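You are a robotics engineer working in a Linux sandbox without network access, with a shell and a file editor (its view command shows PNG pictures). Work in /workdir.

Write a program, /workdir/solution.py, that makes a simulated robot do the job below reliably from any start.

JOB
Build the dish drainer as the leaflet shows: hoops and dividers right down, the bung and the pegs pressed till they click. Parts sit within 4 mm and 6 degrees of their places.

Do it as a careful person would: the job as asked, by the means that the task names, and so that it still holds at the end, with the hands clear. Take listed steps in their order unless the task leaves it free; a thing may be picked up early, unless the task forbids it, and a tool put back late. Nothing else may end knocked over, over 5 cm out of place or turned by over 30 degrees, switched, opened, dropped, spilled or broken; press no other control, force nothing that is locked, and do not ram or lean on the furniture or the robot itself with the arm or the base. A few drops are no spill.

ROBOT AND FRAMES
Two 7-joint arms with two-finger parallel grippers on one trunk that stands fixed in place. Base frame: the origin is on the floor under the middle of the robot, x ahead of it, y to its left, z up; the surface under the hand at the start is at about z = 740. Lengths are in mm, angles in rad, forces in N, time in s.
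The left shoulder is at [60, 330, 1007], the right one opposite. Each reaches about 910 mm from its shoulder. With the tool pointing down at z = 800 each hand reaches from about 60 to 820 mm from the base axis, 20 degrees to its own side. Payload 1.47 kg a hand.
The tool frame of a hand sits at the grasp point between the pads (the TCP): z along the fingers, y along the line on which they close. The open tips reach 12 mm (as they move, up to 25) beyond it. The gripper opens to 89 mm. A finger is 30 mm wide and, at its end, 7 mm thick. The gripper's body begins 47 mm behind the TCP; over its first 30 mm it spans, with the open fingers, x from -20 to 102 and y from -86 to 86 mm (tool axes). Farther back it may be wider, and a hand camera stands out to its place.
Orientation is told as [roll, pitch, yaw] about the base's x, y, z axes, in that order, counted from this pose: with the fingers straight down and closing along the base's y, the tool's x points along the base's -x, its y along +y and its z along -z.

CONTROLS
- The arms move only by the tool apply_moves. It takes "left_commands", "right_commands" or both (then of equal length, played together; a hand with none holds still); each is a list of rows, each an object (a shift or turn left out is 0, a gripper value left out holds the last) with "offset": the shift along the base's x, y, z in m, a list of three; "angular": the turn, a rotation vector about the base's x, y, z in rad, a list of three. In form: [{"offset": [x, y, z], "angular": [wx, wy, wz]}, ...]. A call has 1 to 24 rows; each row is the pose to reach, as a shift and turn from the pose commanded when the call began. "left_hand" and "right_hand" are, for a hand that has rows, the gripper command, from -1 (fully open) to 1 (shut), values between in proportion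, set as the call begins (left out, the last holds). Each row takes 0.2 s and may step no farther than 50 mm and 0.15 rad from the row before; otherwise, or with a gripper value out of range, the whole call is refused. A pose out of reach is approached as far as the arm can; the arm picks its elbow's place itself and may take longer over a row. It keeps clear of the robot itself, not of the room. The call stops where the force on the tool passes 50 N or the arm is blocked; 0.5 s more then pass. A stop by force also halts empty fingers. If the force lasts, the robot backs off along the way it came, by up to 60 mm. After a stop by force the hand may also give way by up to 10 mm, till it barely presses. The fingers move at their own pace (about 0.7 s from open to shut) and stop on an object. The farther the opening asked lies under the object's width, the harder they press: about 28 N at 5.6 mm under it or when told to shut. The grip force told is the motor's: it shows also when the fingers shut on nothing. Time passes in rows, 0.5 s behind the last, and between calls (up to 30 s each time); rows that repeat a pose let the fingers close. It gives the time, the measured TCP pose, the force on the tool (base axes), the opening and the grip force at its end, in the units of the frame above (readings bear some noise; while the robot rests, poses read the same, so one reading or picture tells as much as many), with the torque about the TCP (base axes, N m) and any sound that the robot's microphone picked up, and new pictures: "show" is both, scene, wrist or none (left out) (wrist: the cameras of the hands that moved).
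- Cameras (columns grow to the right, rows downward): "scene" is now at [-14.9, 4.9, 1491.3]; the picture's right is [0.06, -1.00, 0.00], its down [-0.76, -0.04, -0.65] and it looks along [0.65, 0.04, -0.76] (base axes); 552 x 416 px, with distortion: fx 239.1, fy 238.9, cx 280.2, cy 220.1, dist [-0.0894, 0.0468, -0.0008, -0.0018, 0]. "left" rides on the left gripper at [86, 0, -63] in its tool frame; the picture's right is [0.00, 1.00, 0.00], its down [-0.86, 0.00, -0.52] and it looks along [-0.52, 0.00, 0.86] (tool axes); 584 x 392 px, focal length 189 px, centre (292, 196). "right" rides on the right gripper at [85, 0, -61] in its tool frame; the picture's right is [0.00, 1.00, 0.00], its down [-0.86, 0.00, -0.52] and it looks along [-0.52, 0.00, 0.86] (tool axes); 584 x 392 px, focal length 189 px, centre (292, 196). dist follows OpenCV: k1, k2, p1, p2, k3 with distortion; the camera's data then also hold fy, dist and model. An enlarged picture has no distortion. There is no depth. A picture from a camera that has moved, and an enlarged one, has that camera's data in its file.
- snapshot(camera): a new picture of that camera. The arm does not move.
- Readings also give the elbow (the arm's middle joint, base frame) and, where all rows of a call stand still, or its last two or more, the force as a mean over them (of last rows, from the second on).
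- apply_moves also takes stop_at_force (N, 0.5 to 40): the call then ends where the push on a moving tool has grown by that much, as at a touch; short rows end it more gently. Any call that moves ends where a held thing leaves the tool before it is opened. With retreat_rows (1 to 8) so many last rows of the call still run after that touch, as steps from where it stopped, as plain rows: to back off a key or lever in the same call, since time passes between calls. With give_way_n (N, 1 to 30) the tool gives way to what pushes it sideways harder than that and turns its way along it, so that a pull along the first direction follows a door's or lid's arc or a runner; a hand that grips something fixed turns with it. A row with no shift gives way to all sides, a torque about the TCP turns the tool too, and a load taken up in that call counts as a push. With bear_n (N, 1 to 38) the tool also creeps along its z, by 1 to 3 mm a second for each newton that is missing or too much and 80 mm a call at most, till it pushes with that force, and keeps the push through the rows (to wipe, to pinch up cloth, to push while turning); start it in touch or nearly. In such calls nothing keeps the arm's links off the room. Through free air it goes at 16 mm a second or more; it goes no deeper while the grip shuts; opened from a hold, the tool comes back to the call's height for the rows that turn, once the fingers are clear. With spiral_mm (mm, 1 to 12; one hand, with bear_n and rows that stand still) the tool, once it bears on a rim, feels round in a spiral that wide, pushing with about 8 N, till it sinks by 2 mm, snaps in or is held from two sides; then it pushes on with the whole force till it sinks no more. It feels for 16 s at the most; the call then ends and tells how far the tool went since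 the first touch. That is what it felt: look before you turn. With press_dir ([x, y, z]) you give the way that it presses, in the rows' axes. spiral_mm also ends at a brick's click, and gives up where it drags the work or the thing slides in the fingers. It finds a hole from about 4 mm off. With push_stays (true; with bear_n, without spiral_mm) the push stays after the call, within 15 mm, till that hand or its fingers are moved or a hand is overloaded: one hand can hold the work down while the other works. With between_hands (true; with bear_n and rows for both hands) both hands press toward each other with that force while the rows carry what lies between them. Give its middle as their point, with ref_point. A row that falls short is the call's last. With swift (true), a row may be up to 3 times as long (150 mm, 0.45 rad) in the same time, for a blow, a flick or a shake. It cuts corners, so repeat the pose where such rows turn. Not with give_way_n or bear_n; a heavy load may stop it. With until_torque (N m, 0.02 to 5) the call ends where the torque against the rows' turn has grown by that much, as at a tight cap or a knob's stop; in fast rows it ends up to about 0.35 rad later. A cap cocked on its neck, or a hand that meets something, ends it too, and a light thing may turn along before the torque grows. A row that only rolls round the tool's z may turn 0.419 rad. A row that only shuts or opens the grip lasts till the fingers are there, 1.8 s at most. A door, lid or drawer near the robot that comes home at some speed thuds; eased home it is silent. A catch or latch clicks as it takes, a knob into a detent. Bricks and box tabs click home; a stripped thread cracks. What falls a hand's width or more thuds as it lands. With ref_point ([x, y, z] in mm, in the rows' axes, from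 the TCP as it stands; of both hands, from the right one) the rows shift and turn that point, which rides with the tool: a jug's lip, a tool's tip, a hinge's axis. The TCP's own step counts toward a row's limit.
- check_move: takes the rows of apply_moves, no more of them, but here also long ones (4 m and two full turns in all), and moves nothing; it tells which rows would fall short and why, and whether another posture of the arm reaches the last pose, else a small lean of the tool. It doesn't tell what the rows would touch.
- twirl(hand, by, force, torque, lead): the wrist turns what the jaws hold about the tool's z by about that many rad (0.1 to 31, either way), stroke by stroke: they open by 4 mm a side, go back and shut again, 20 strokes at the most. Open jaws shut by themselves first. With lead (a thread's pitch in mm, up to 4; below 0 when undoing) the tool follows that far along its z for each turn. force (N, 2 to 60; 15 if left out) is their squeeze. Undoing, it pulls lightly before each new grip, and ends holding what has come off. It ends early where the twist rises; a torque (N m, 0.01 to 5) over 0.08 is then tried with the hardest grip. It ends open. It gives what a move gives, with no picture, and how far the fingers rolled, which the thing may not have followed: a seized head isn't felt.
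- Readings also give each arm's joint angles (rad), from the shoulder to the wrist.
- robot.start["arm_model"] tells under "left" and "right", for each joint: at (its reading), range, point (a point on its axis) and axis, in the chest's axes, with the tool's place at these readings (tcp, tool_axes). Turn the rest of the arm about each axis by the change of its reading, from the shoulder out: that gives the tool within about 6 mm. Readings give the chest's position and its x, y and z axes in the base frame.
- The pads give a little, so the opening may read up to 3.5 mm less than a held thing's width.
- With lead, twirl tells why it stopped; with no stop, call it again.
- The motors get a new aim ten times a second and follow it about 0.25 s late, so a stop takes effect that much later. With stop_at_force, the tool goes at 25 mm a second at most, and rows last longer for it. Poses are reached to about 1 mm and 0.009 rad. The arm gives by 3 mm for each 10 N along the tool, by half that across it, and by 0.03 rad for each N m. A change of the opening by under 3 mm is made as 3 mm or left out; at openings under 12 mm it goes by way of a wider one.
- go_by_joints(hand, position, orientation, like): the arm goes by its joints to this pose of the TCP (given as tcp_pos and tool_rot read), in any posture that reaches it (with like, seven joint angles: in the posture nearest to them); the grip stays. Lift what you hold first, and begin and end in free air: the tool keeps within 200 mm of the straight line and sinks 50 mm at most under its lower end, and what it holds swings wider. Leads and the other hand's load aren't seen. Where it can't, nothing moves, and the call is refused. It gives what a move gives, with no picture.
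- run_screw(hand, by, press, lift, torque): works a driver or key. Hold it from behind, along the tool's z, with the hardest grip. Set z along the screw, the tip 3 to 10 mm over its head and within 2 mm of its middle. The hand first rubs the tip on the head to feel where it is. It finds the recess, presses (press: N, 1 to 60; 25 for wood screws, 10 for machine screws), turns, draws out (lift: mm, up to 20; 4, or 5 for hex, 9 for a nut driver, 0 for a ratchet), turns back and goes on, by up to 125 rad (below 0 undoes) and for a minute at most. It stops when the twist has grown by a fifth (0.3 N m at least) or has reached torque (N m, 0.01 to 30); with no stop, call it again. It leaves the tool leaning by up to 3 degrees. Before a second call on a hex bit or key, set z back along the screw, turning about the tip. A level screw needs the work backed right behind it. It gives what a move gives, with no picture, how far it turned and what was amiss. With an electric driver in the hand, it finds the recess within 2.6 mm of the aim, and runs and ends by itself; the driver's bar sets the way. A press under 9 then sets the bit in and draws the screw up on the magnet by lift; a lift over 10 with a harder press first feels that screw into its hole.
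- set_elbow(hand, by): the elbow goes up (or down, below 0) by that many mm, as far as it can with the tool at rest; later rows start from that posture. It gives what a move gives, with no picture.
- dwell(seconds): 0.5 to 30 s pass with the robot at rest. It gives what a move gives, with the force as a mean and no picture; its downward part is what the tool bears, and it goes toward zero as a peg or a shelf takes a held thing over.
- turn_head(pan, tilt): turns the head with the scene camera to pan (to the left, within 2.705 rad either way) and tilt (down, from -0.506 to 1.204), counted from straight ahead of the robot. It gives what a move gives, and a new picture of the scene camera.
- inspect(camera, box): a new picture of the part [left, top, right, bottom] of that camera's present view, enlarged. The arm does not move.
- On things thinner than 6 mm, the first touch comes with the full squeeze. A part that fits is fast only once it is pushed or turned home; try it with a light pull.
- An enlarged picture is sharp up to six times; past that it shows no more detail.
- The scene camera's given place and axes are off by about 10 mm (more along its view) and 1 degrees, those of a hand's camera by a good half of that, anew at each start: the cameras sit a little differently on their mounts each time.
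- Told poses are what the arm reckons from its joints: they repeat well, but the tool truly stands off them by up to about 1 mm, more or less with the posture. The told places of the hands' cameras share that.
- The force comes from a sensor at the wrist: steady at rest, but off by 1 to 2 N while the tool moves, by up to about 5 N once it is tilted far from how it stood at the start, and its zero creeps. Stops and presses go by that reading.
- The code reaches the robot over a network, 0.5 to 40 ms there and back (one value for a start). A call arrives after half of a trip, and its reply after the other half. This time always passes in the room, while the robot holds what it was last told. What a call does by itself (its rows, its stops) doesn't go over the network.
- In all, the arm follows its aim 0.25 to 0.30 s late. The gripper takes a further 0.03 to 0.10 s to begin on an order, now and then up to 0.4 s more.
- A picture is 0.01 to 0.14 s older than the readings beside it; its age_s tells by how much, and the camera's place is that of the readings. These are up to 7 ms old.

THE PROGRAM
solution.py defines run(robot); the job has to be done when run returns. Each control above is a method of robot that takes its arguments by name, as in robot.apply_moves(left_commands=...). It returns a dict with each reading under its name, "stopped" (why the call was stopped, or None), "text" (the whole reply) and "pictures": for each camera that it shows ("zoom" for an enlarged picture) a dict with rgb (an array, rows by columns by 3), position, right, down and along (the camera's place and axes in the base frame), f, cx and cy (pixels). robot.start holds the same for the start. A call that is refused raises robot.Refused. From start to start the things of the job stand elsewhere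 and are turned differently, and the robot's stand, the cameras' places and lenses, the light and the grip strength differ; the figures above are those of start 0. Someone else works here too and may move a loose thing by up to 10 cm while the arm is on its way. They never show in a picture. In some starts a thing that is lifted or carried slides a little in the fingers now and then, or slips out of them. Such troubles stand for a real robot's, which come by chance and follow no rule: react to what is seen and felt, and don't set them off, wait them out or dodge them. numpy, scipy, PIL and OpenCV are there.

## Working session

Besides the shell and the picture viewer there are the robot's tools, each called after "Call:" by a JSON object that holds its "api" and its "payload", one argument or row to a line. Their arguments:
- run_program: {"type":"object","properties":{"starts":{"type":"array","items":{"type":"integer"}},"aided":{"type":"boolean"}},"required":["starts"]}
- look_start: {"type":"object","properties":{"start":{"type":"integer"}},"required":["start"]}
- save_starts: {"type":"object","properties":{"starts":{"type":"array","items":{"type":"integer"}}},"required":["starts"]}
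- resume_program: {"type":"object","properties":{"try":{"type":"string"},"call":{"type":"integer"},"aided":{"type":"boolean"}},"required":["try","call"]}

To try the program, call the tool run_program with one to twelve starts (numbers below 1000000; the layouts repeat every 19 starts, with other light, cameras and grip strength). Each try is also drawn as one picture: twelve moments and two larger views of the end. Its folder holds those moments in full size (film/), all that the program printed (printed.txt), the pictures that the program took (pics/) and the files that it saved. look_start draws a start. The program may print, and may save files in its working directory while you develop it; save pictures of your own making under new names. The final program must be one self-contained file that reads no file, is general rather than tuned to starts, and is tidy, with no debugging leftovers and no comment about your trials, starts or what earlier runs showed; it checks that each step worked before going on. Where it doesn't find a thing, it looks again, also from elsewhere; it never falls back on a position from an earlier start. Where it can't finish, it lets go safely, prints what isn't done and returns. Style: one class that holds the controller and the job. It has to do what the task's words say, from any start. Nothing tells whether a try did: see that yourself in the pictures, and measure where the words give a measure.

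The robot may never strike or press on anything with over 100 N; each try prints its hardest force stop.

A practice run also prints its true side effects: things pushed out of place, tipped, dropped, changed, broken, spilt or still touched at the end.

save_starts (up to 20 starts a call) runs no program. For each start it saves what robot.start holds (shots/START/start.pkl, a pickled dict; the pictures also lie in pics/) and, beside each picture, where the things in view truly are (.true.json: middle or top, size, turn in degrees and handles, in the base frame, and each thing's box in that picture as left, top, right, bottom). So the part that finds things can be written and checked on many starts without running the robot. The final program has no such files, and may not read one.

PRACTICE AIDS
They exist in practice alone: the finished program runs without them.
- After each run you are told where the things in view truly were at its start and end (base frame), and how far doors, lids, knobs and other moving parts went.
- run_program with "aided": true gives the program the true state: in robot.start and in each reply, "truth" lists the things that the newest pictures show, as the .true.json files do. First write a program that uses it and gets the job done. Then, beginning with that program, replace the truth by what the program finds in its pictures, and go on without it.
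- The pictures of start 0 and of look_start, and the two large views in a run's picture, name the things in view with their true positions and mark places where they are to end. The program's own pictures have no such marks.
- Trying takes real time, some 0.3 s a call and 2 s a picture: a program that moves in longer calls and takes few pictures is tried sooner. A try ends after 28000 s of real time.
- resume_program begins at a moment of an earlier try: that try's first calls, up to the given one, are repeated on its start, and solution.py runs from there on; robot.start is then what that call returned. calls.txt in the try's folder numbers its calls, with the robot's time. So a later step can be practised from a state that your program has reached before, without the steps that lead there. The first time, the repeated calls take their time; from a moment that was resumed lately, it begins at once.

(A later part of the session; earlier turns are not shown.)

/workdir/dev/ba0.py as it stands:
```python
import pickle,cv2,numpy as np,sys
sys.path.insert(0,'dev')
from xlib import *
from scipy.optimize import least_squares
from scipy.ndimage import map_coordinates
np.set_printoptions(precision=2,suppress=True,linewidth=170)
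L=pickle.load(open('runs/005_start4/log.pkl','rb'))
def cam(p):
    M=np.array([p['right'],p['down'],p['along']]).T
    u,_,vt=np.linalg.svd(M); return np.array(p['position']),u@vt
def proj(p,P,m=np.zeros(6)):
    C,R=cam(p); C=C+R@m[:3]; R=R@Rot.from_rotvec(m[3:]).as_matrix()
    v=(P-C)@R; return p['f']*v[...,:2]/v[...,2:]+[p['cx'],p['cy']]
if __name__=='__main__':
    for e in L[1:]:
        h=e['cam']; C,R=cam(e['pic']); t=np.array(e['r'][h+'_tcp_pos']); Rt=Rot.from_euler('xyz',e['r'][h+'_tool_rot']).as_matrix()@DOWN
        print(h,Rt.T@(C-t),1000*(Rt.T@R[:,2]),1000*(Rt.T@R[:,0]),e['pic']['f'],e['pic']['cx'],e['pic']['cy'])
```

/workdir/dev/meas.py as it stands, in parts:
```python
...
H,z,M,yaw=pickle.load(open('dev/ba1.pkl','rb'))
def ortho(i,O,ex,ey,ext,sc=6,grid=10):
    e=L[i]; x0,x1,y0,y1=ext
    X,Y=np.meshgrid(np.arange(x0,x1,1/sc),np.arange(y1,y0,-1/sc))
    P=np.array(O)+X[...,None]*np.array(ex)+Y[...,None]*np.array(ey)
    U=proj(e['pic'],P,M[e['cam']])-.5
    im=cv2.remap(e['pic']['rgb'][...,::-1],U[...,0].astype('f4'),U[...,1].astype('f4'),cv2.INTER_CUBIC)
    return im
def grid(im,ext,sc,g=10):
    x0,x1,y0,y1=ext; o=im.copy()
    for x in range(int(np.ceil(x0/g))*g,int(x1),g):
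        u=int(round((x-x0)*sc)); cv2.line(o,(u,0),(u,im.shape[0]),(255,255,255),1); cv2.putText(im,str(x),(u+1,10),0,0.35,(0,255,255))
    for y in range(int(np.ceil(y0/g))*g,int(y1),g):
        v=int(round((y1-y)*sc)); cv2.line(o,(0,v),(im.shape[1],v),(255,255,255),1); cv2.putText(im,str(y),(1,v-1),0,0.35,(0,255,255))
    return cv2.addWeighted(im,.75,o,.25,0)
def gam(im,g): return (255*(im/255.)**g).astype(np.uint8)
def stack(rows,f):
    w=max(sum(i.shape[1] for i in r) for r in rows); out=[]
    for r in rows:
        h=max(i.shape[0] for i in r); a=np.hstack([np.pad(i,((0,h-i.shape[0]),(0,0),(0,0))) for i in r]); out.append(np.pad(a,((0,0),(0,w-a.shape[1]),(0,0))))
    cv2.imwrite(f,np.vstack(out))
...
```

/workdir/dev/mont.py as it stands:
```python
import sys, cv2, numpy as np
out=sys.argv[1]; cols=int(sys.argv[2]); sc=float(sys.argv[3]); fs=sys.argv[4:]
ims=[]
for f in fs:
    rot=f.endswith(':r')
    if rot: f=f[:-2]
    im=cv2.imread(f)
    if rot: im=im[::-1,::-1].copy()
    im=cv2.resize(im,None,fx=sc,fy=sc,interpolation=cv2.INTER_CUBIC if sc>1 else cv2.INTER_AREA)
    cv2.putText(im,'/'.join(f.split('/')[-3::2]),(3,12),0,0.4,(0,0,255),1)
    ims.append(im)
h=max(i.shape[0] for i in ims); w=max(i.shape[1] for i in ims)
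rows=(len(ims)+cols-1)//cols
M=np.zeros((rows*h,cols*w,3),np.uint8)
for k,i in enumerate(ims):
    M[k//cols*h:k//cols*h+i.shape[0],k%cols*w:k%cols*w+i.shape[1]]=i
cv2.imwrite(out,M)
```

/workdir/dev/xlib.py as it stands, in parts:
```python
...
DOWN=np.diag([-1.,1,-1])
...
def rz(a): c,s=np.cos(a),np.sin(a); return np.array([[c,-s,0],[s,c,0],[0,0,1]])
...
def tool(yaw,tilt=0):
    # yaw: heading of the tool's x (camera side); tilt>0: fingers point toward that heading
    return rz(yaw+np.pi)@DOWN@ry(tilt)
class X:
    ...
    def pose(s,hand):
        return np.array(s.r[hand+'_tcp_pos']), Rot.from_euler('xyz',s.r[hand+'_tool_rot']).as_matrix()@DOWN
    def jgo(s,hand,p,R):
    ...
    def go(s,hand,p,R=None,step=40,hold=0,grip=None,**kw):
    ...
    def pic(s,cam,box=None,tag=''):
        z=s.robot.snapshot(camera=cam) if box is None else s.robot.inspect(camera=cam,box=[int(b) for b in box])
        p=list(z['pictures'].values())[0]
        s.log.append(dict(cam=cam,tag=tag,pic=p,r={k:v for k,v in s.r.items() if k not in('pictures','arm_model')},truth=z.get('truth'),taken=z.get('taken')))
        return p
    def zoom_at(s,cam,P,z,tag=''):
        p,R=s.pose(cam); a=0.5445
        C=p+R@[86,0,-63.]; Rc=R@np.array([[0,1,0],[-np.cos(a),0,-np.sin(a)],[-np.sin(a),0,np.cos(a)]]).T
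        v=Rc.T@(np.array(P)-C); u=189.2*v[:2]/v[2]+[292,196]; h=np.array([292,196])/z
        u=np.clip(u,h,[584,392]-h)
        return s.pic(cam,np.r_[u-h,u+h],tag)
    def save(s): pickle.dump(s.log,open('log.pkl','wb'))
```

View /tmp/m.png

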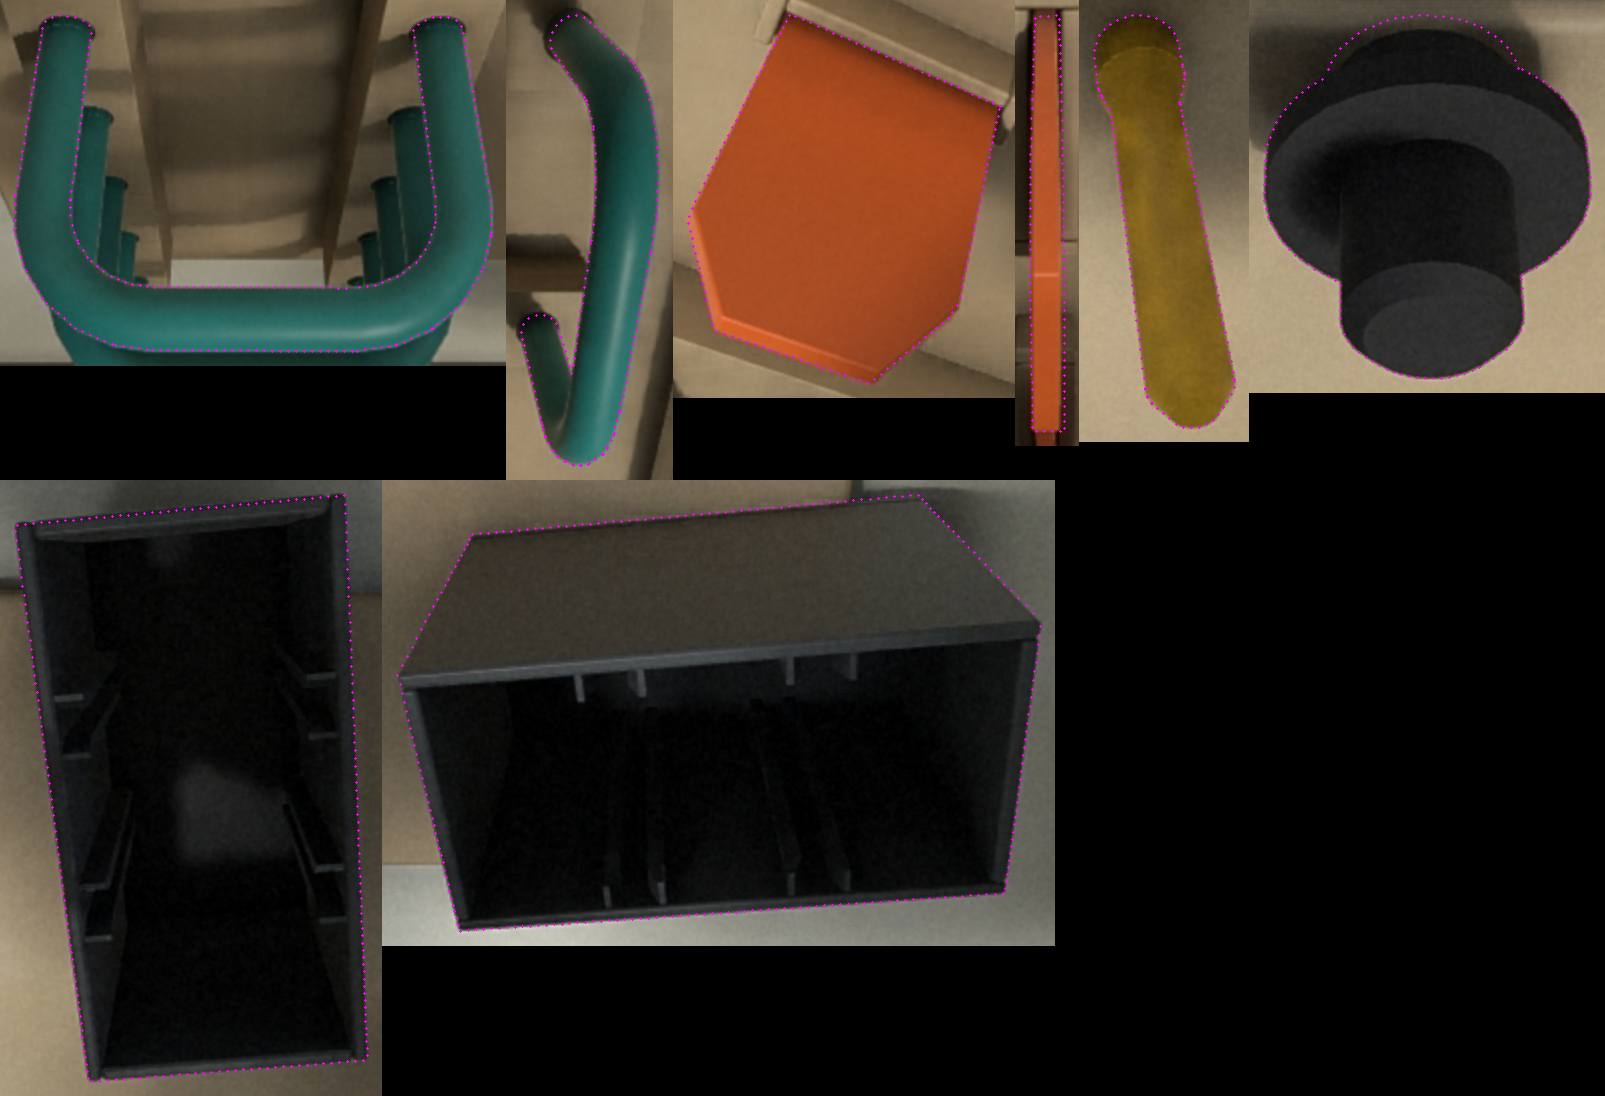

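```bash
cd /workdir; cat > dev/e2.py <<'EOF'
def run(robot):
    x=X(robot); d=np.radians
    yaw=d(-90.578); Rb=rz(yaw)
    def B(a,b,z): return np.array([577,16,0])+Rb@[a,b,z]
    def g(gap): return 1-2*gap/89
    def snd():
        return [l for l in x.r['text'].split('\n') if ':' not in l or 'sound' in l or 'hear' in l]
    def probe(hand,p,R,z0,z1,dz,fmax):
        for z in np.arange(z0,z1-.01,-dz):
            x.r=robot.apply_moves(**{hand+'_commands':[{'offset':[0,0,-dz/1000]}]})
            print('  ',z,x.r[hand+'_tcp_pos'],x.r[hand+'_wrist_force'],x.r[hand+'_wrist_torque'],x.r['stopped'],snd())
            if x.r[hand+'_wrist_force'][2]>fmax or x.r['stopped']: break
    def up(hand,dz,grip=None): x.go(hand,x.pose(hand)[0]+[0,0,dz],grip=grip)
    def fingers(hand,v):
        x.r=robot.apply_moves(**{hand+'_commands':[{}],hand+'_hand':v}); print('grip',x.r[hand+'_finger_gap'],x.r[hand+'_gripper_force'],x.r[hand+'_wrist_force'],x.r['time_s'])
    def truth(hand):
        print([(t['name'],t['centre'],t['yaw'],t['tilt']) for t in x.log[-1]['truth'] ] if isinstance(x.log[-1]['truth'],list) else x.log[-1]['truth'])
    def look(hand,P,z,tag):
        x.r=robot.dwell(seconds=0.5); x.zoom_at(hand,P,z,tag)
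    def scene(P,tag):
        p=robot.start['pictures']['scene']; v=np.array([p['right'],p['down'],p['along']])@(P-p['position']); u=p['f']*v[:2]/v[2]+[p['cx'],p['cy']]
        x.pic('scene',np.r_[u-[46,35],u+[46,35]],tag)
    x.jgo('left',[280,400,1050],tool(d(90)))
    h='right'
    # bung
    R=tool(0); x.jgo(h,[583.6,-395.1,900],R); fingers(h,g(40)); x.go(h,[583.6,-395.1,792.5],R); look(h,[583.6,-395.1,767],3,'bung pre'); fingers(h,1)
    x.go(h,[583.6,-395.1,930],R); look(h,[583.6,-395.1,905],4,'bung held')
    R=tool(d(-90)); p=B(123.45,-70.6,0); x.jgo(h,p+[0,0,930],R); x.go(h,p+[0,0,820],R); x.go(h,p+[0,0,820],R); look(h,p+[0,0,785],3,'bung hover'); scene(p+[0,0,800],'bung')
    probe(h,p,R,818,795,2,42); fingers(h,g(40)); up(h,130); look(h,p+[0,0,785],3,'bung done')
    x.jgo(h,[280,-400,1050],tool(d(-90)))
    # hoop
    h='left'; R=tool(d(-0.76)); x.jgo(h,[658.3,217.8,930],R); fingers(h,g(35)); x.go(h,[658.3,217.8,857],R); look(h,[658.3,217.8,820],1.3,'hoop pre'); fingers(h,1)
    x.go(h,[658.3,217.8,990],R); look(h,[658.3,217.8,950],1.3,'hoop held')
    R=tool(d(-0.578)); p=B(-116.85,41.8,0); x.go(h,p+[0,0,990],R); x.go(h,p+[0,0,885],R); x.go(h,p+[0,0,885],R); look(h,p+[45,0,790],2,'hoop hover'); scene(p+[0,0,820],'hoop')
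    probe(h,p,R,883,850,2,30); fingers(h,g(30)); up(h,100); look(h,p+[0,0,810],2,'hoop done')
    x.jgo(h,[280,400,1050],tool(d(90)))
    # caddy
    h='right'; R=tool(d(4.72)); x.jgo(h,[713,-331.4,900],R); fingers(h,-1); x.go(h,[713,-331.4,830],R); look(h,[713,-331.4,800],1,'caddy pre'); fingers(h,1)
    x.go(h,[713,-331.4,990],R); look(h,[713,-331.4,950],1,'caddy held')
    R=tool(d(-0.578)); p=B(101,42,0); x.go(h,p+[0,0,990],R); x.go(h,p+[0,0,875],R); x.go(h,p+[0,0,875],R); look(h,p+[45,0,790],1.2,'caddy hover'); scene(p+[0,0,820],'caddy')
    probe(h,p,R,873,840,2,20); fingers(h,-1); up(h,100); look(h,p+[0,0,810],2,'caddy done')
    x.jgo(h,[280,-400,1050],tool(d(-90)))
    # divider
    h='left'; R=tool(d(-90.4)); x.jgo(h,[503.4,245.5,930],R); fingers(h,g(30)); x.go(h,[503.4,245.5,858],R); look(h,[503.4,245.5,820],1.5,'div pre'); fingers(h,1)
    x.go(h,[503.4,245.5,1000],R); look(h,[503.4,245.5,950],1.5,'div held')
    R=tool(d(-90.578)); p=B(101,42-17,0); x.go(h,p+[0,0,1000],R); x.go(h,p+[0,0,970],R); x.go(h,p+[0,0,970],R); look(h,p+[0,0,870],2,'div hover'); scene(p+[0,0,870],'div')
    probe(h,p,R,966,870,4,20); fingers(h,g(25)); up(h,80); look(h,p+[0,0,850],2,'div done')
    x.jgo(h,[280,400,1050],tool(d(90)))
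    # peg
    h='right'; R=tool(d(0)); x.jgo(h,[483.75,-241.6,930],R); fingers(h,g(40)); x.go(h,[483.75,-241.6,845],R); look(h,[483.75,-241.6,800],1.5,'peg pre'); fingers(h,1)
    x.go(h,[483.75,-241.6,1000],R); look(h,[483.75,-241.6,950],1.5,'peg held')
    R=tool(d(-90)); p=B(10.9,-70.15,0); x.jgo(h,p+[0,0,1000],R); x.go(h,p+[0,0,885],R); x.go(h,p+[0,0,885],R); look(h,p+[0,0,800],2,'peg hover'); scene(p+[0,0,820],'peg')
    probe(h,p,R,883,850,2,42); fingers(h,g(40)); up(h,100); look(h,p+[0,0,820],2,'peg done')
    x.jgo(h,[280,-400,1050],tool(d(-90)))
    scene(B(0,0,800),'end'); print(x.log[-1]['truth'])
    x.save()
EOF
cat dev/xlib.py dev/e2.py > solution.py
```

```text
(no output)
```

Call:
{"api": "run_program", "payload": {
  "starts": [4],
  "aided": true
}}

```text
start 4: the program ran to its end; ended at 181 s after 190 calls; force stops 0; side effects: none; picture: runs/006_start4/film.png
truly, at the start (base frame, mm): drainer base middle [577.0, 16.0, 769.0], turned -91.0 degrees; plate hoop middle [659.0, 220.0, 802.0], turned -91.0 degrees; plate hoop middle [659.0, 263.0, 802.0], turned -91.0 degrees; plate hoop middle [660.0, 306.0, 802.0], turned -91.0 degrees; plate hoop middle [660.0, 349.0, 802.0], turned -91.0 degrees; plate hoop middle [661.0, 392.0, 802.0], turned -91.0 degrees; flatware caddy middle [714.0, -330.0, 792.0], turned 95.0 degrees; caddy divider middle [504.0, 247.0, 800.0], turned -91.0 degrees; caddy divider middle [505.0, 327.0, 800.0], turned -91.0 degrees; glass peg middle [485.0, -183.0, 803.0], turned -91.0 degrees; glass peg middle [484.0, -241.0, 803.0], turned -91.0 degrees; glass peg middle [484.0, -299.0, 803.0], turned -91.0 degrees; glass peg middle [483.0, -357.0, 803.0], turned -91.0 degrees; drain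 bung middle [584.0, -394.0, 767.0], turned 77.0 degrees; beige kit board middle [587.0, 16.0, 758.0], turned -91.0 degrees
truly, at the end (base frame, mm): drainer base middle [577.0, 16.0, 769.0], turned -91.0 degrees; plate hoop middle [621.0, 134.0, 808.0], turned -91.0 degrees; plate hoop middle [659.0, 263.0, 802.0], turned -91.0 degrees; plate hoop middle [660.0, 306.0, 802.0], turned -91.0 degrees; plate hoop middle [660.0, 349.0, 802.0], turned -91.0 degrees; plate hoop middle [661.0, 392.0, 802.0], turned -91.0 degrees; flatware caddy middle [619.0, -84.0, 814.0], turned 89.0 degrees; caddy divider middle [602.0, -84.0, 826.0], turned -91.0 degrees; caddy divider middle [505.0, 327.0, 800.0], turned -91.0 degrees; glass peg middle [485.0, -183.0, 803.0], turned -91.0 degrees; glass peg middle [508.0, 8.0, 826.0], turned 177.0 degrees; glass peg middle [484.0, -299.0, 803.0], turned -91.0 degrees; glass peg middle [483.0, -357.0, 803.0], turned -91.0 degrees; drain bung middle [506.0, -106.0, 784.0], turned -13.0 degrees
6, 870.2] [-4.8, -2.8, 22.3] [-0.3, 0.44, 0.02] None []
   853.0 [508.7, 9.3, 870.0] [-5.2, -2.4, 24.3] [-0.24, 0.47, 0.02] None []
   851.0 [508.3, 9.2, 865.6] [-4.7, -0.9, 20.5] [0.0, 0.32, -0.01] None ['heard: snap']
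grip 39.6 0.0 [-0.2, -0.2, 0.0] 176.3
go right [508.    8.9 965.4] -> [507.0, 6.1, 951.2] [0.0, 0.002, 1.569] [-0.1, -0.2, -0.2] 39.6 177.4 None
jgo right [ 280. -400. 1050.] [-0.31 -0.87  0.    2.49  0.    1.52  1.26] -> [279.5, -399.9, 1050.0] [-0.32 -0.88  0.01  2.49  0.01  1.52  1.26] 180.5 None
[{'name': 'drainer base', 'centre': [577.0, 16.0, 769.0], 'size': [300.0, 220.0, 35.0], 'yaw': -91.0, 'tilt': 0, 'foot_top_z': [752.0, 787.0]}, {'name': 'plate hoop', 'centre': [621.0, 134.0, 808.0], 'size': [12.0, 105.0, 99.0], 'yaw': -91.0, 'tilt': 0, 'foot_top_z': [758.0, 857.0]}, {'name': 'plate hoop', 'centre': [659.0, 263.0, 802.0], 'size': [12.0, 105.0, 99.0], 'yaw': -91.0, 'tilt': 0, 'foot_top_z': [752.0, 851.0]}, {'name': 'plate hoop', 'centre': [660.0, 306.0, 802.0], 'size': [12.0, 105.0, 99.0], 'yaw': -91.0, 'tilt': 0, 'foot_top_z': [752.0, 851.0]}, {'name': 'plate hoop', 'centre': [660.0, 349.0, 802.0], 'size': [12.0, 105.0, 99.0], 'yaw': -91.0, 'tilt': 0, 'foot_top_z': [752.0, 851.0]}, {'name': 'plate hoop', 'centre': [661.0, 392.0, 802.0], 'size': [12.0, 105.0, 99.0], 'yaw': -91.0, 'tilt': 0, 'foot_top_z': [752.0, 851.0]}, {'name': 'flatware caddy', 'centre': [619.0, -84.0, 814.0], 'size': [55.0, 105.0, 80.0], 'yaw': 89.0, 'tilt': 0, 'foot_top_z': [774.0, 854.0]}, {'name': 'caddy divider', 'centre': [602.0, -84.0, 826.0], 'size': [47.0, 4.0, 96.0], 'yaw': -91.0, 'tilt': 0, 'foot_top_z': [778.0, 874.0]}, {'name': 'caddy divider', 'centre': [505.0, 327.0, 800.0], 'size': [47.0, 4.0, 96.0], 'yaw': -91.0, 'tilt': 0, 'foot_top_z': [752.0, 848.0]}, {'name': 'glass peg', 'centre': [485.0, -183.0, 803.0], 'size': [20.0, 20.0, 103.0], 'yaw': -91.0, 'tilt': 0, 'foot_top_z': [752.0, 855.0]}, {'name': 'glass peg', 'centre': [508.0, 8.0, 826.0], 'size': [20.0, 20.0, 103.0],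 'yaw': 177.0, 'tilt': 1, 'foot_top_z': [774.0, 878.0]}, {'name': 'glass peg', 'centre': [484.0, -299.0, 803.0], 'size': [20.0, 20.0, 103.0], 'yaw': -91.0, 'tilt': 0, 'foot_top_z': [752.0, 855.0]}, {'name': 'glass peg', 'centre': [483.0, -357.0, 803.0], 'size': [20.0, 20.0, 103.0], 'yaw': -91.0, 'tilt': 0, 'foot_top_z': [752.0, 855.0]}, {'name': 'drain bung', 'centre': [506.0, -106.0, 784.0], 'size': [30.0, 30.0, 30.0], 'yaw': -13.0, 'tilt': 1, 'foot_top_z': [769.0, 799.0]}]
```

```bash
cd /workdir; grep -v '^jgo\|^\[{' runs/006_start4/printed.txt | sed 's/None//; s/\[\]//; s/, /,/g' | awk 'length<170' | grep -v '^go' | awk '/^grip/{print; n=0; next} {print}' | cut -c1-110 | awk 'NR<30 || !/\[-?0\.[0-9],-?0\.[0-9],-?0\.[0-9]\]/'; cat > dev/dump.py <<'EOF'
import pickle,cv2,sys,os,glob
L=pickle.load(open(sys.argv[1],'rb'))
os.makedirs('/tmp/v/p',exist_ok=True)
for f in glob.glob('/tmp/v/p/*'): os.remove(f)
for i,e in enumerate(L): cv2.imwrite(f'/tmp/v/p/{i:02d}.png',e['pic']['rgb'][...,::-1])
print([(i,e['tag']) for i,e in enumerate(L)])
EOF
python3 dev/dump.py runs/006_start4/log.pkl;  python3 dev/mont.py /tmp/m.png 4 0.8 /tmp/v/p/{00,02,03,04,06,07,08,09,11,12,13,14,16,17,18,19,21,22,23,25}.png
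```

```text
grip 40.3 0.0 [0.0,-0.2,0.1] 9.4
grip 15.1 27.9 [0.1,0.2,0.2] 12.7
   818.0 [505.0,-107.1,817.4] [-0.2,-0.2,-0.2] [0.02,-0.03,0.0]  
   816.0 [504.6,-107.2,814.9] [0.0,0.2,-0.2] [-0.03,-0.01,0.01]  
   814.0 [505.3,-106.3,813.8] [1.5,2.4,1.0] [0.2,-0.21,-0.01]  
   812.0 [505.6,-105.9,812.9] [0.7,1.1,2.5] [0.07,-0.04,0.0]  
   810.0 [505.5,-106.0,812.7] [1.0,1.5,5.0] [0.05,0.01,0.0]  
   808.0 [505.6,-106.3,812.0] [-0.5,0.8,8.3] [0.05,0.02,0.0]  
   806.0 [505.6,-106.3,811.5] [-1.8,0.0,11.0] [0.02,0.07,0.0]  
   804.0 [505.3,-106.3,811.2] [-3.7,-0.8,14.8] [-0.01,0.09,0.0]  
   802.0 [505.3,-106.2,811.1] [-4.6,-1.1,17.1] [-0.06,0.14,-0.01]  
   800.0 [505.7,-106.2,809.8] [-5.6,-1.9,19.2] [-0.06,0.17,-0.02]  
   798.0 [505.9,-106.2,809.4] [-7.3,-2.8,22.6] [-0.06,0.24,-0.02]  
   796.0 [506.2,-106.1,809.2] [-8.8,-3.8,25.6] [-0.07,0.28,-0.03]  
grip 39.6 0.1 [-0.1,0.0,0.0] 31.8
grip 35.3 0.0 [-0.2,-0.3,-0.3] 39.9
grip 11.5 27.8 [-0.1,-0.2,0.1] 43.0
   883.0 [619.8,133.0,881.5] [-0.3,-0.5,-0.4] [0.07,-0.04,0.01]  
   881.0 [619.8,133.0,879.3] [-0.5,0.0,-0.3] [0.01,-0.07,0.0]  
   879.0 [619.8,133.0,878.2] [-0.2,-0.1,-0.5] [0.03,-0.03,0.0]  
   877.0 [620.0,132.7,875.8] [0.0,0.1,-0.3] [0.0,0.0,0.0]  
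   875.0 [619.9,133.0,873.6] [0.2,-0.2,-0.2] [0.04,0.02,0.0]  
   873.0 [619.8,132.8,871.9] [-0.2,-0.3,-0.4] [-0.07,-0.02,0.02]  
   871.0 [620.1,132.6,870.5] [0.0,-0.3,-0.4] [0.02,0.0,0.0]  
   869.0 [620.2,132.8,868.1] [-0.3,-0.2,-0.2] [0.03,-0.03,0.0]  
   867.0 [620.2,132.8,865.6] [-0.2,-0.1,-0.2] [-0.01,-0.03,0.0]  
   865.0 [620.1,132.8,863.7] [-0.2,0.0,-0.2] [-0.03,-0.01,0.01]  
   863.0 [620.2,132.8,861.9] [-0.1,0.3,-0.4] [-0.03,-0.02,0.01]  
   861.0 [620.0,132.7,860.4] [0.0,-0.2,-0.2] [0.01,0.01,0.0]  
   857.0 [620.1,132.5,858.5] [-2.4,0.4,3.5] [0.06,0.01,0.03]  
   855.0 [620.0,132.4,858.5] [-4.4,1.0,6.5] [0.08,-0.01,0.04]  
   853.0 [619.9,132.3,858.4] [-5.9,1.4,9.6] [0.15,0.05,0.05]  
   851.0 [619.9,132.1,858.6] [-7.8,2.0,12.8] [0.17,0.05,0.04]  
   869.0 [617.7,-86.1,866.7] [-0.1,0.3,-1.1] [-0.05,-0.03,0.0]  
   863.0 [618.0,-85.9,861.1] [-0.1,0.3,-1.0] [-0.04,-0.02,0.0]  
   859.0 [618.0,-86.0,857.2] [0.0,0.2,-1.2] [-0.03,0.01,0.0]  
   857.0 [618.1,-86.2,855.9] [-0.1,0.1,-1.1] [-0.01,-0.02,0.0]  
   855.0 [618.2,-86.0,853.3] [-0.2,0.4,-1.0] [-0.05,-0.03,0.01]  
   853.0 [618.3,-86.0,852.4] [-0.2,0.3,1.5] [-0.09,-0.04,-0.01]  
   851.0 [618.3,-85.7,852.4] [-2.6,-0.7,6.0] [0.01,0.36,-0.05]  
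   849.0 [618.5,-85.0,852.7] [-4.5,0.5,7.6] [-0.18,-0.17,-0.12]  
   847.0 [618.5,-84.9,852.7] [-6.4,-1.6,10.6] [0.07,-0.2,-0.15]  
   845.0 [618.5,-84.8,852.6] [-7.3,-1.3,12.5] [0.02,-0.35,0.05]  
   843.0 [618.6,-84.7,852.5] [-10.5,-4.3,18.0] [0.11,-0.1,-0.18]  
   841.0 [618.6,-84.7,852.4] [-9.5,-2.9,20.5] [-0.47,0.42,-0.12]  
   882.0 [601.7,-85.6,884.0] [0.0,-0.1,1.6] [-0.01,0.05,0.0]  
   878.0 [602.1,-85.6,884.0] [-1.7,1.4,7.0] [0.08,0.11,-0.01]  
   874.0 [602.1,-85.6,883.9] [-2.7,2.6,12.0] [0.16,0.16,-0.01]  
   870.0 [602.1,-85.7,883.9] [-4.7,4.1,17.1] [0.25,0.24,0.0]  
   875.0 [507.3,6.7,876.6] [-0.6,-0.1,2.1] [0.09,0.01,0.0]  
   873.0 [507.4,6.9,876.0] [-1.1,-0.4,4.3] [0.0,0.08,-0.01]  
   871.0 [507.5,7.0,875.2] [-1.6,-0.8,6.1] [-0.06,0.16,0.0]  
   869.0 [507.7,7.2,874.9] [-2.1,-1.2,7.8] [-0.08,0.22,0.0]  
   867.0 [507.4,6.7,872.3] [-1.5,-0.7,7.9] [0.01,0.12,0.01]  
   865.0 [507.9,7.1,872.3] [-2.6,-1.7,10.1] [-0.15,0.27,0.01]  
   863.0 [507.9,7.0,872.1] [-2.8,-1.6,12.4] [-0.13,0.24,0.0]  
   861.0 [508.1,7.2,871.6] [-3.6,-2.0,15.6] [-0.22,0.29,0.0]  
   859.0 [508.5,7.4,871.2] [-3.9,-2.6,18.3] [-0.3,0.45,0.0]  
   857.0 [508.8,7.6,870.8] [-4.7,-3.2,20.4] [-0.31,0.45,0.01]  
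   855.0 [508.6,8.6,870.2] [-4.8,-2.8,22.3] [-0.3,0.44,0.02]  
   853.0 [508.7,9.3,870.0] [-5.2,-2.4,24.3] [-0.24,0.47,0.02]  
   851.0 [508.3,9.2,865.6] [-4.7,-0.9,20.5] [0.0,0.32,-0.01]  ['heard: snap']
[(0, 'bung pre'), (1, 'bung held'), (2, 'bung hover'), (3, 'bung'), (4, 'bung done'), (5, 'hoop pre'), (6, 'hoop held'), (7, 'hoop hover'), (8, 'hoop'), (9, 'hoop done'), (10, 'caddy pre'), (11, 'caddy held'), (12, 'caddy hover'), (13, 'caddy'), (14, 'caddy done'), (15, 'div pre'), (16, 'div held'), (17, 'div hover'), (18, 'div'), (19, 'div done'), (20, 'peg pre'), (21, 'peg held'), (22, 'peg hover'), (23, 'peg'), (24, 'peg done'), (25, 'end')]
```

View /tmp/m.png

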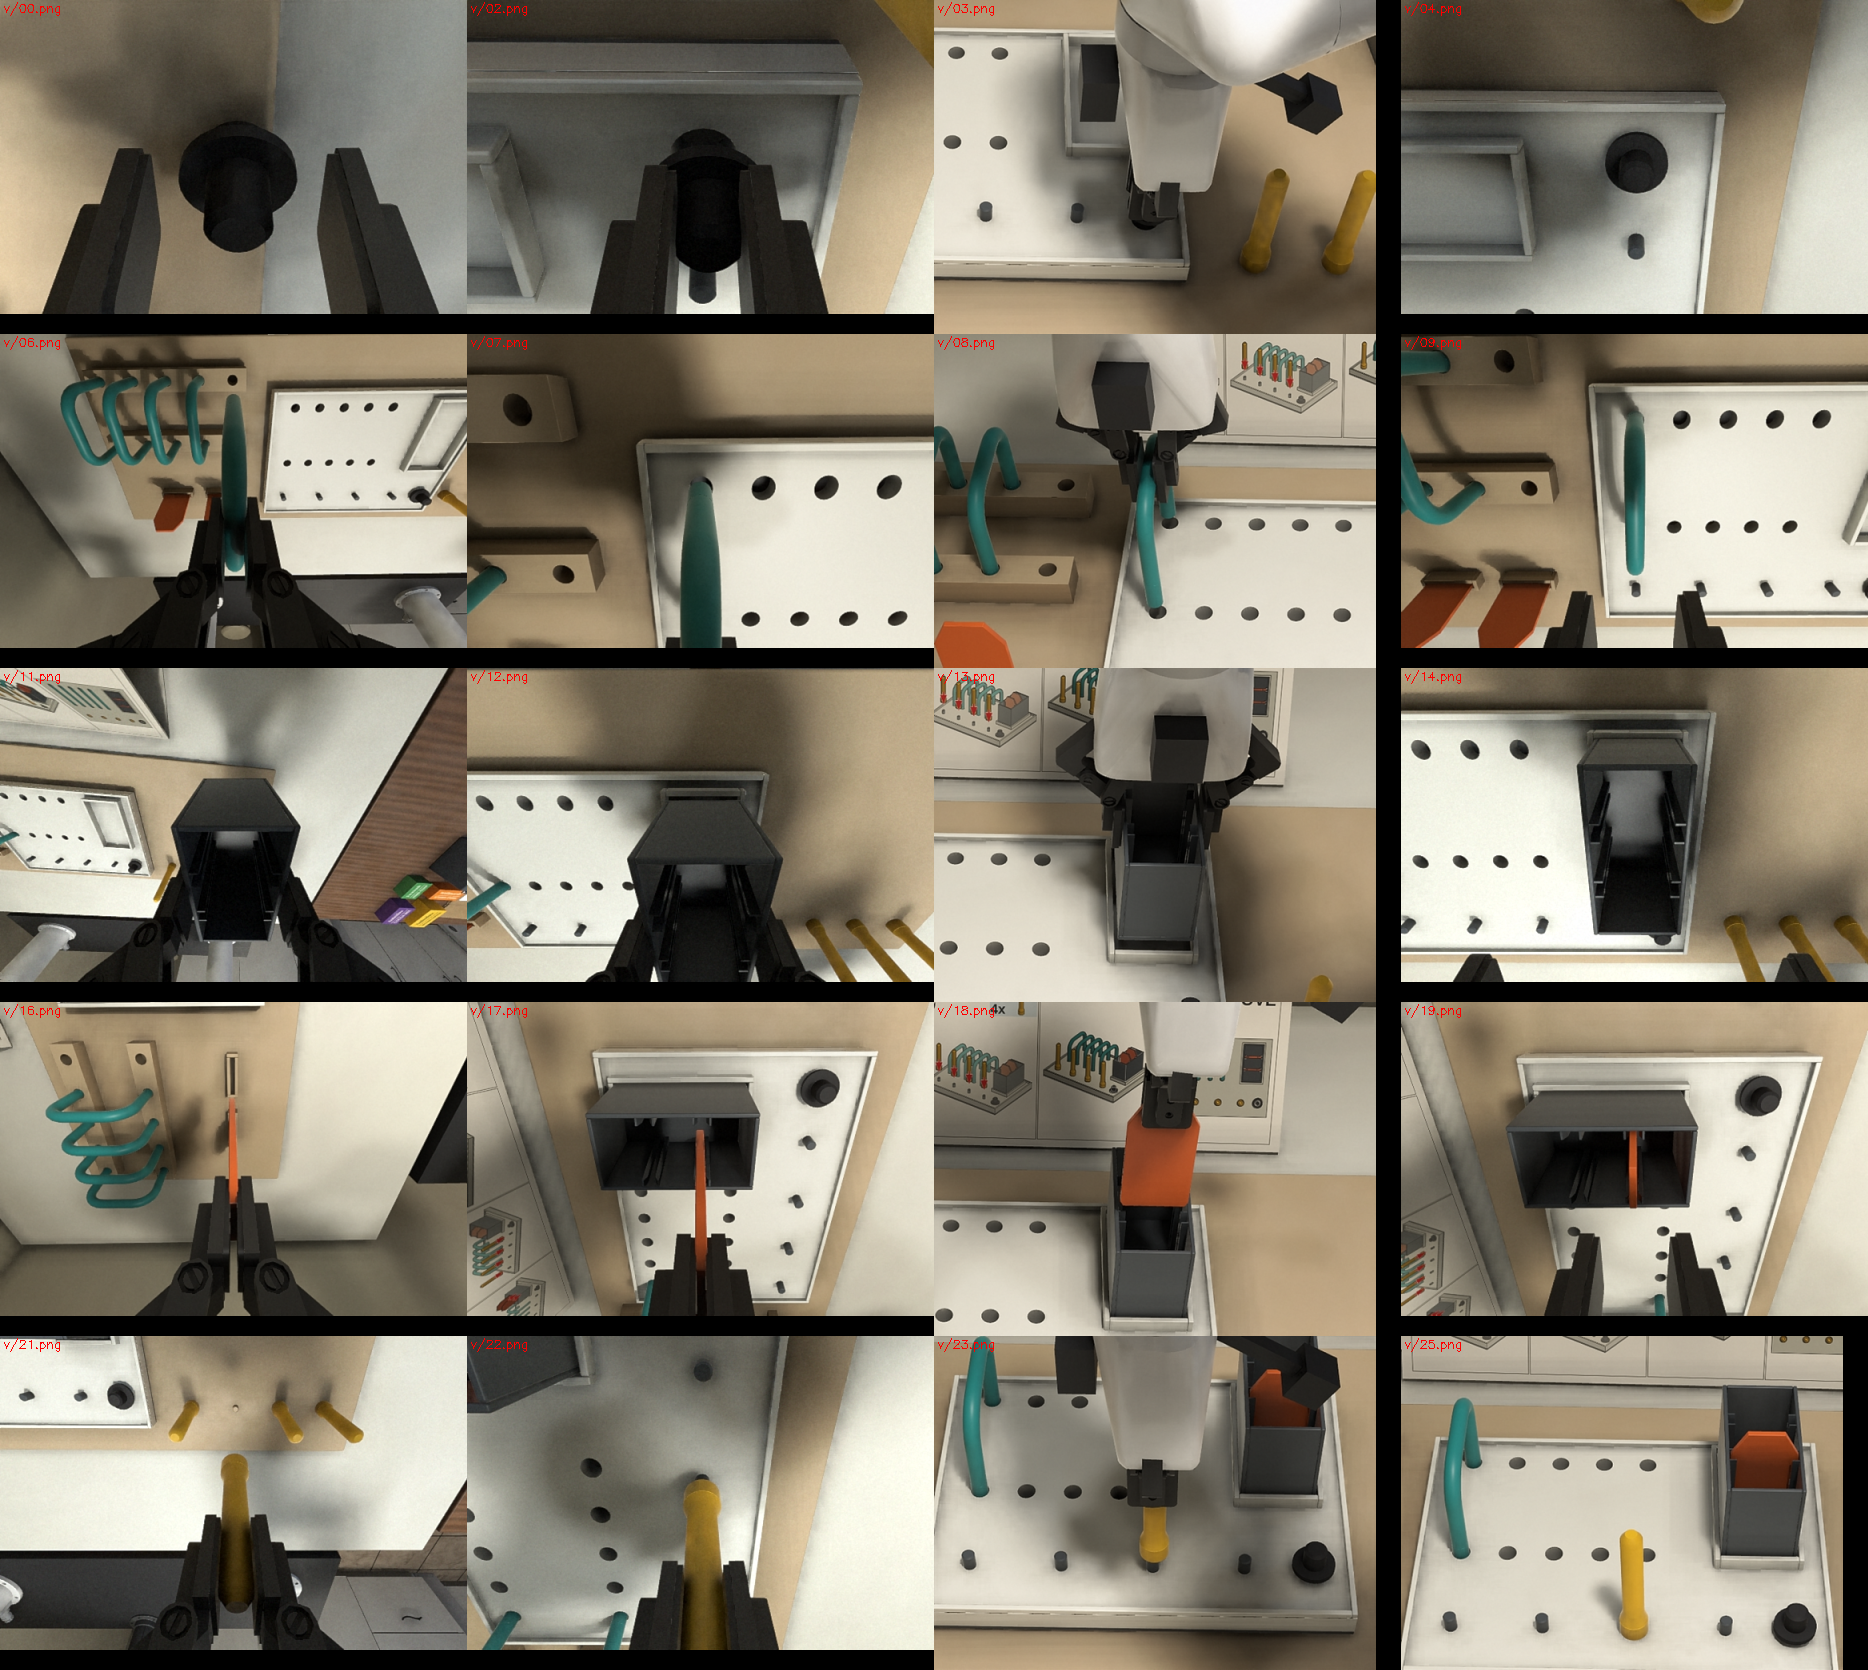

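```bash
cd /workdir; cat > dev/room.py <<'EOF'
import pickle,cv2,numpy as np,json,sys
from meas import grid,stack
ims=[]
for s in (14,12,7,17,1,3):
    d=pickle.load(open(f'shots/{s}/start.pkl','rb')); p=d['pictures']['scene']
    ext=(-900,1000,100,1400); sc=0.3
    X,Y=np.meshgrid(np.arange(ext[0],ext[1],1/sc),np.arange(ext[3],ext[2],-1/sc))
    P=np.stack([Y,-X,np.full_like(X,740)],-1).reshape(-1,3)
    R=np.array([p['right'],p['down'],p['along']]); q=(P-p['position'])@R.T
    u,_=cv2.projectPoints(q,np.zeros(3),np.zeros(3),np.array([[p['f'],0,p['cx']],[0,p['fy'],p['cy']],[0,0,1]]),p['dist'])
    u=u.reshape(*X.shape,2).astype('f4')-.5
    ims.append(grid(cv2.remap(p['rgb'][...,::-1],u[...,0],u[...,1],cv2.INTER_LINEAR),ext,sc,100))
stack([ims[:3],ims[3:]],'/tmp/m.png')
EOF
python3 dev/room.py
cat > dev/meas2.py <<'EOF'
import meas; from meas import *
L2=pickle.load(open('runs/006_start4/log.pkl','rb')); n=len(L); L.extend(L2); M['scene']=np.zeros(6)
def o(i,O,a,b,ext,sc,g=1): return grid(gam(ortho(n+i,O,a,b,ext,sc),g),ext,sc)
def tl(i,h):
    r=L2[i]['r']; return np.array(r[h+'_tcp_pos']),Rot.from_euler('xyz',r[h+'_tool_rot']).as_matrix()@DOWN
rows=[]
for i,h in((6,'left'),(11,'right'),(21,'right')):
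    t,R=tl(i,h); rows.append(o(i,t+15*R[:,0],R[:,1],R[:,2],(-80,80,-55,35),3.6,0.45))
t,R=tl(8,'left'); a=o(8,t-[45,0,0],[0,-1,0],[0,0,1],(-50,50,-115,-60),6)
t,R=tl(3,'right'); b=o(3,t,R[:,0],[0,0,1],(-80,130,-50,180),2)
t,R=tl(23,'right'); c=o(23,t,R[:,0],[0,0,1],(-80,130,-50,180),2)
stack([rows,[a,b,c]],'/tmp/m2.png')
EOF
python3 dev/meas2.py
```

```text
(no output)
```

View /tmp/m.png

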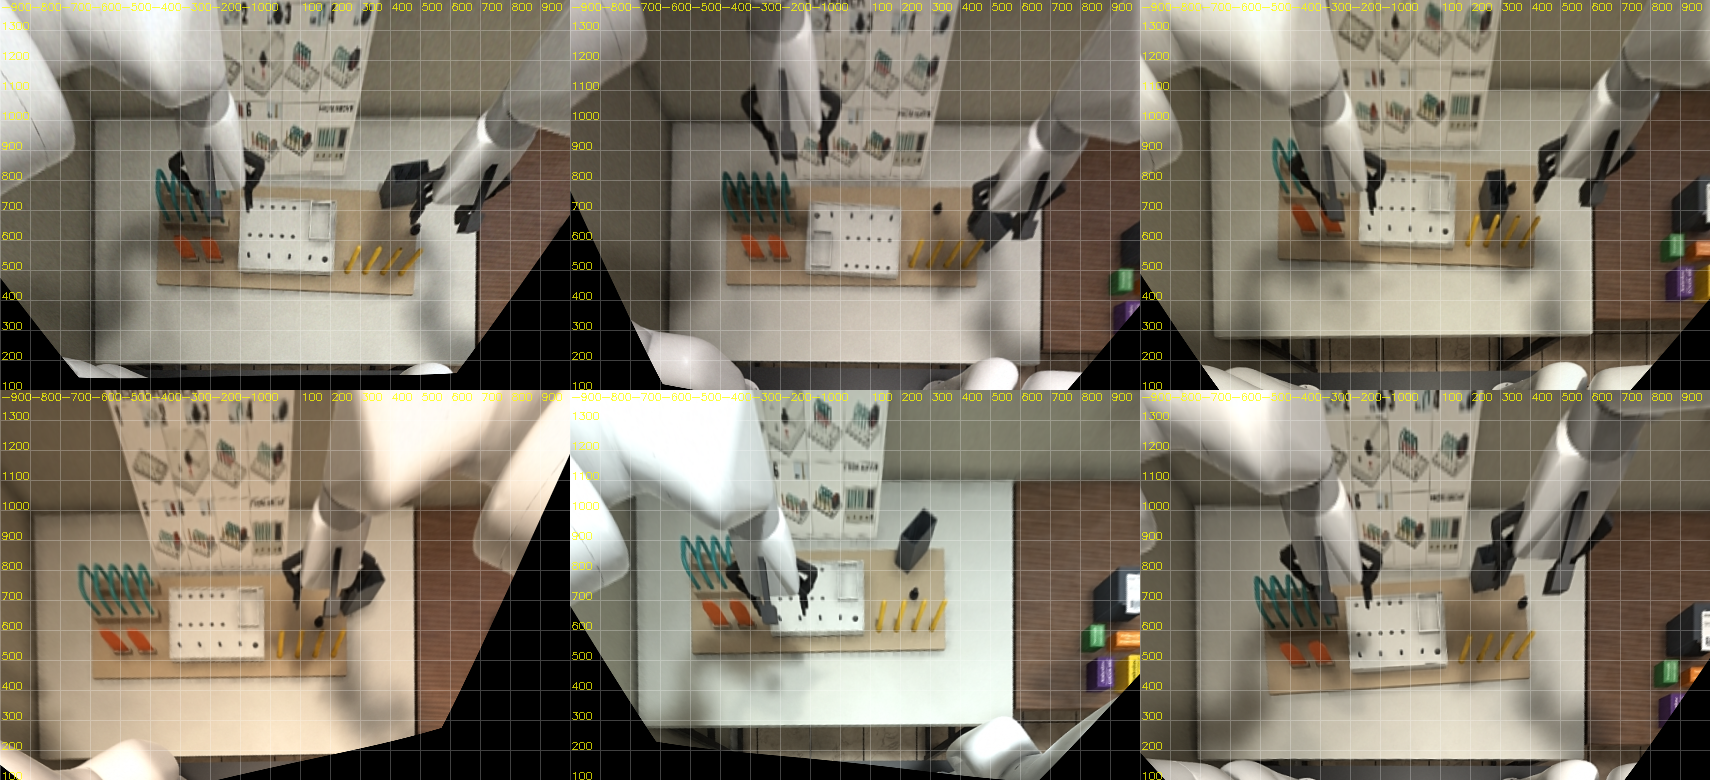

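View /tmp/m2.png

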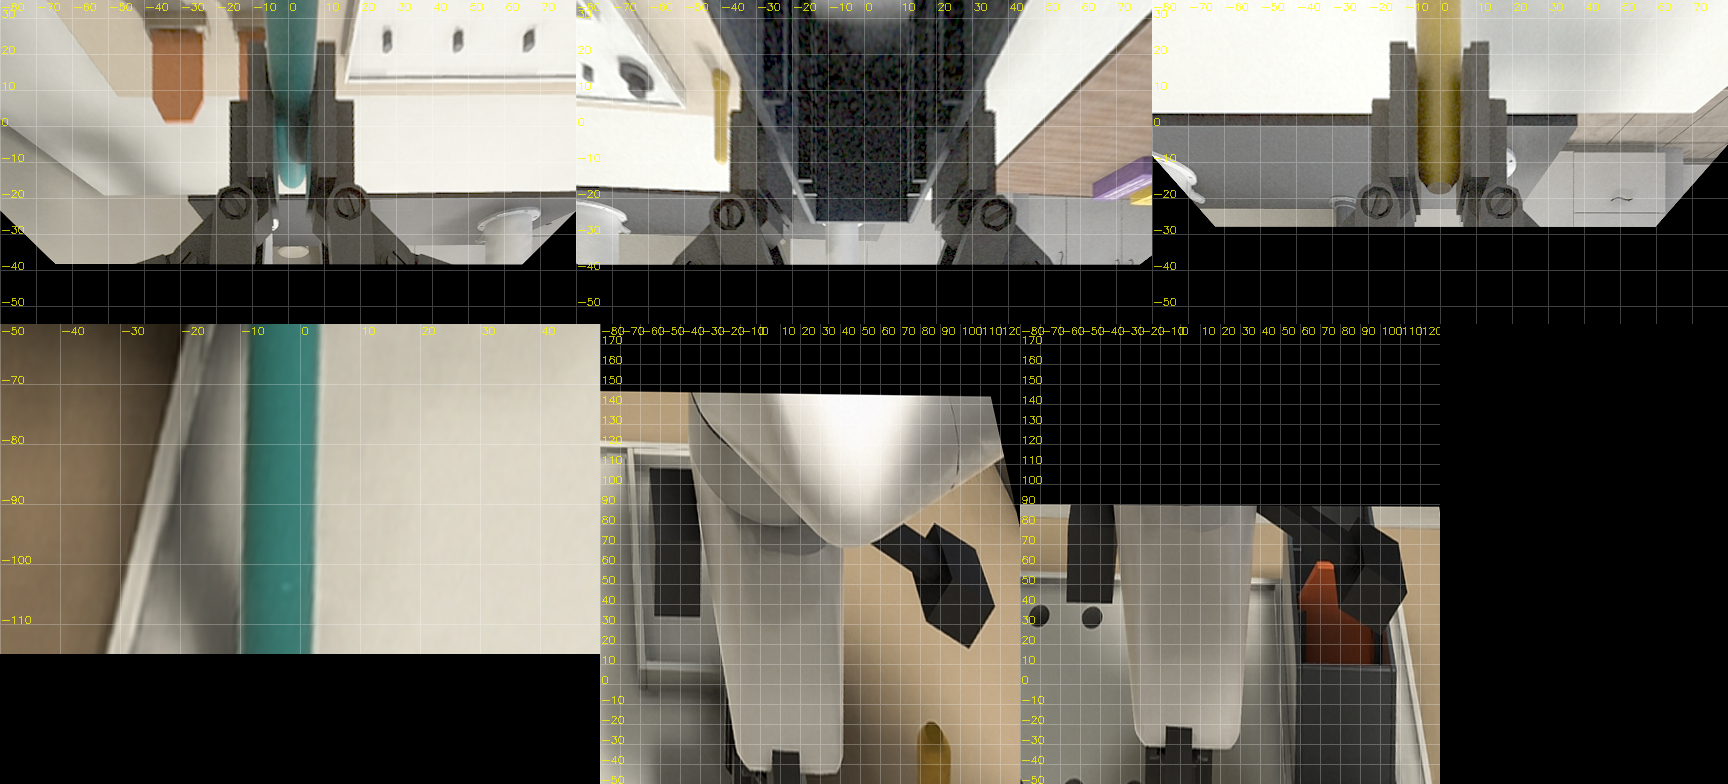

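```bash
cd /workdir; sed -n 8,20p runs/006_start4/calls.txt; cat > dev/e3.py <<'EOF'
def run(robot):
    x=X(robot); h='right'
    def show(t):
        r=x.r; print(t,r['time_s'],r[h+'_tcp_pos'],r[h+'_tool_rot'],r[h+'_wrist_force'],r.get(h+'_mean force'),r['stopped'],[l for l in r['text'].split('\n') if not any(l.startswith(k) for k in('left_','right_','time','chest','head'))], [k for k in r if not any(k.startswith(j) for j in('left_','right_','time','chest','head'))])
    def mv(t,rows,**kw):
        x.r=robot.apply_moves(right_commands=[{'offset':list(np.array(o)/1000)} for o in rows],**kw); show(t)
    x.r=robot.dwell(seconds=0.5); show('start')
    mv('touch',[[0,0,-15]],stop_at_force=4)
    mv('still',[[0,0,0]]*2)
    mv('bear20',[[0,0,0]]*5,bear_n=20)
    mv('still',[[0,0,0]]*2)
    mv('bear38',[[0,0,0]]*10,bear_n=38,give_way_n=2)
    mv('still',[[0,0,0]]*2)
    mv('stop40',[[0,0,-40]],stop_at_force=40)
    mv('still',[[0,0,0]]*2)
    mv('pull',[[0,0,10]],stop_at_force=4)
    mv('still',[[0,0,0]]*2)
    mv('back',[[0,0,-3]])
    mv('open',[[0,0,0]],right_hand=0.2)
    mv('up',[[0,0,40],[0,0,80]])
    x.pic('right'); print([t for t in x.log[-1]['truth'] if 'bung' in t['name'] or 'base' in t['name']])
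EOF
cat dev/xlib.py dev/e3.py > solution.py
```

```text
8 14.0 s apply_moves
9 15.0 s dwell
10 15.0 s inspect
11 18.2 s go_by_joints
12 19.3 s apply_moves
13 20.1 s apply_moves
14 21.1 s dwell
15 21.1 s inspect
16 21.1 s inspect
17 21.9 s apply_moves
18 22.6 s apply_moves
19 23.3 s apply_moves
20 24.1 s apply_moves
```

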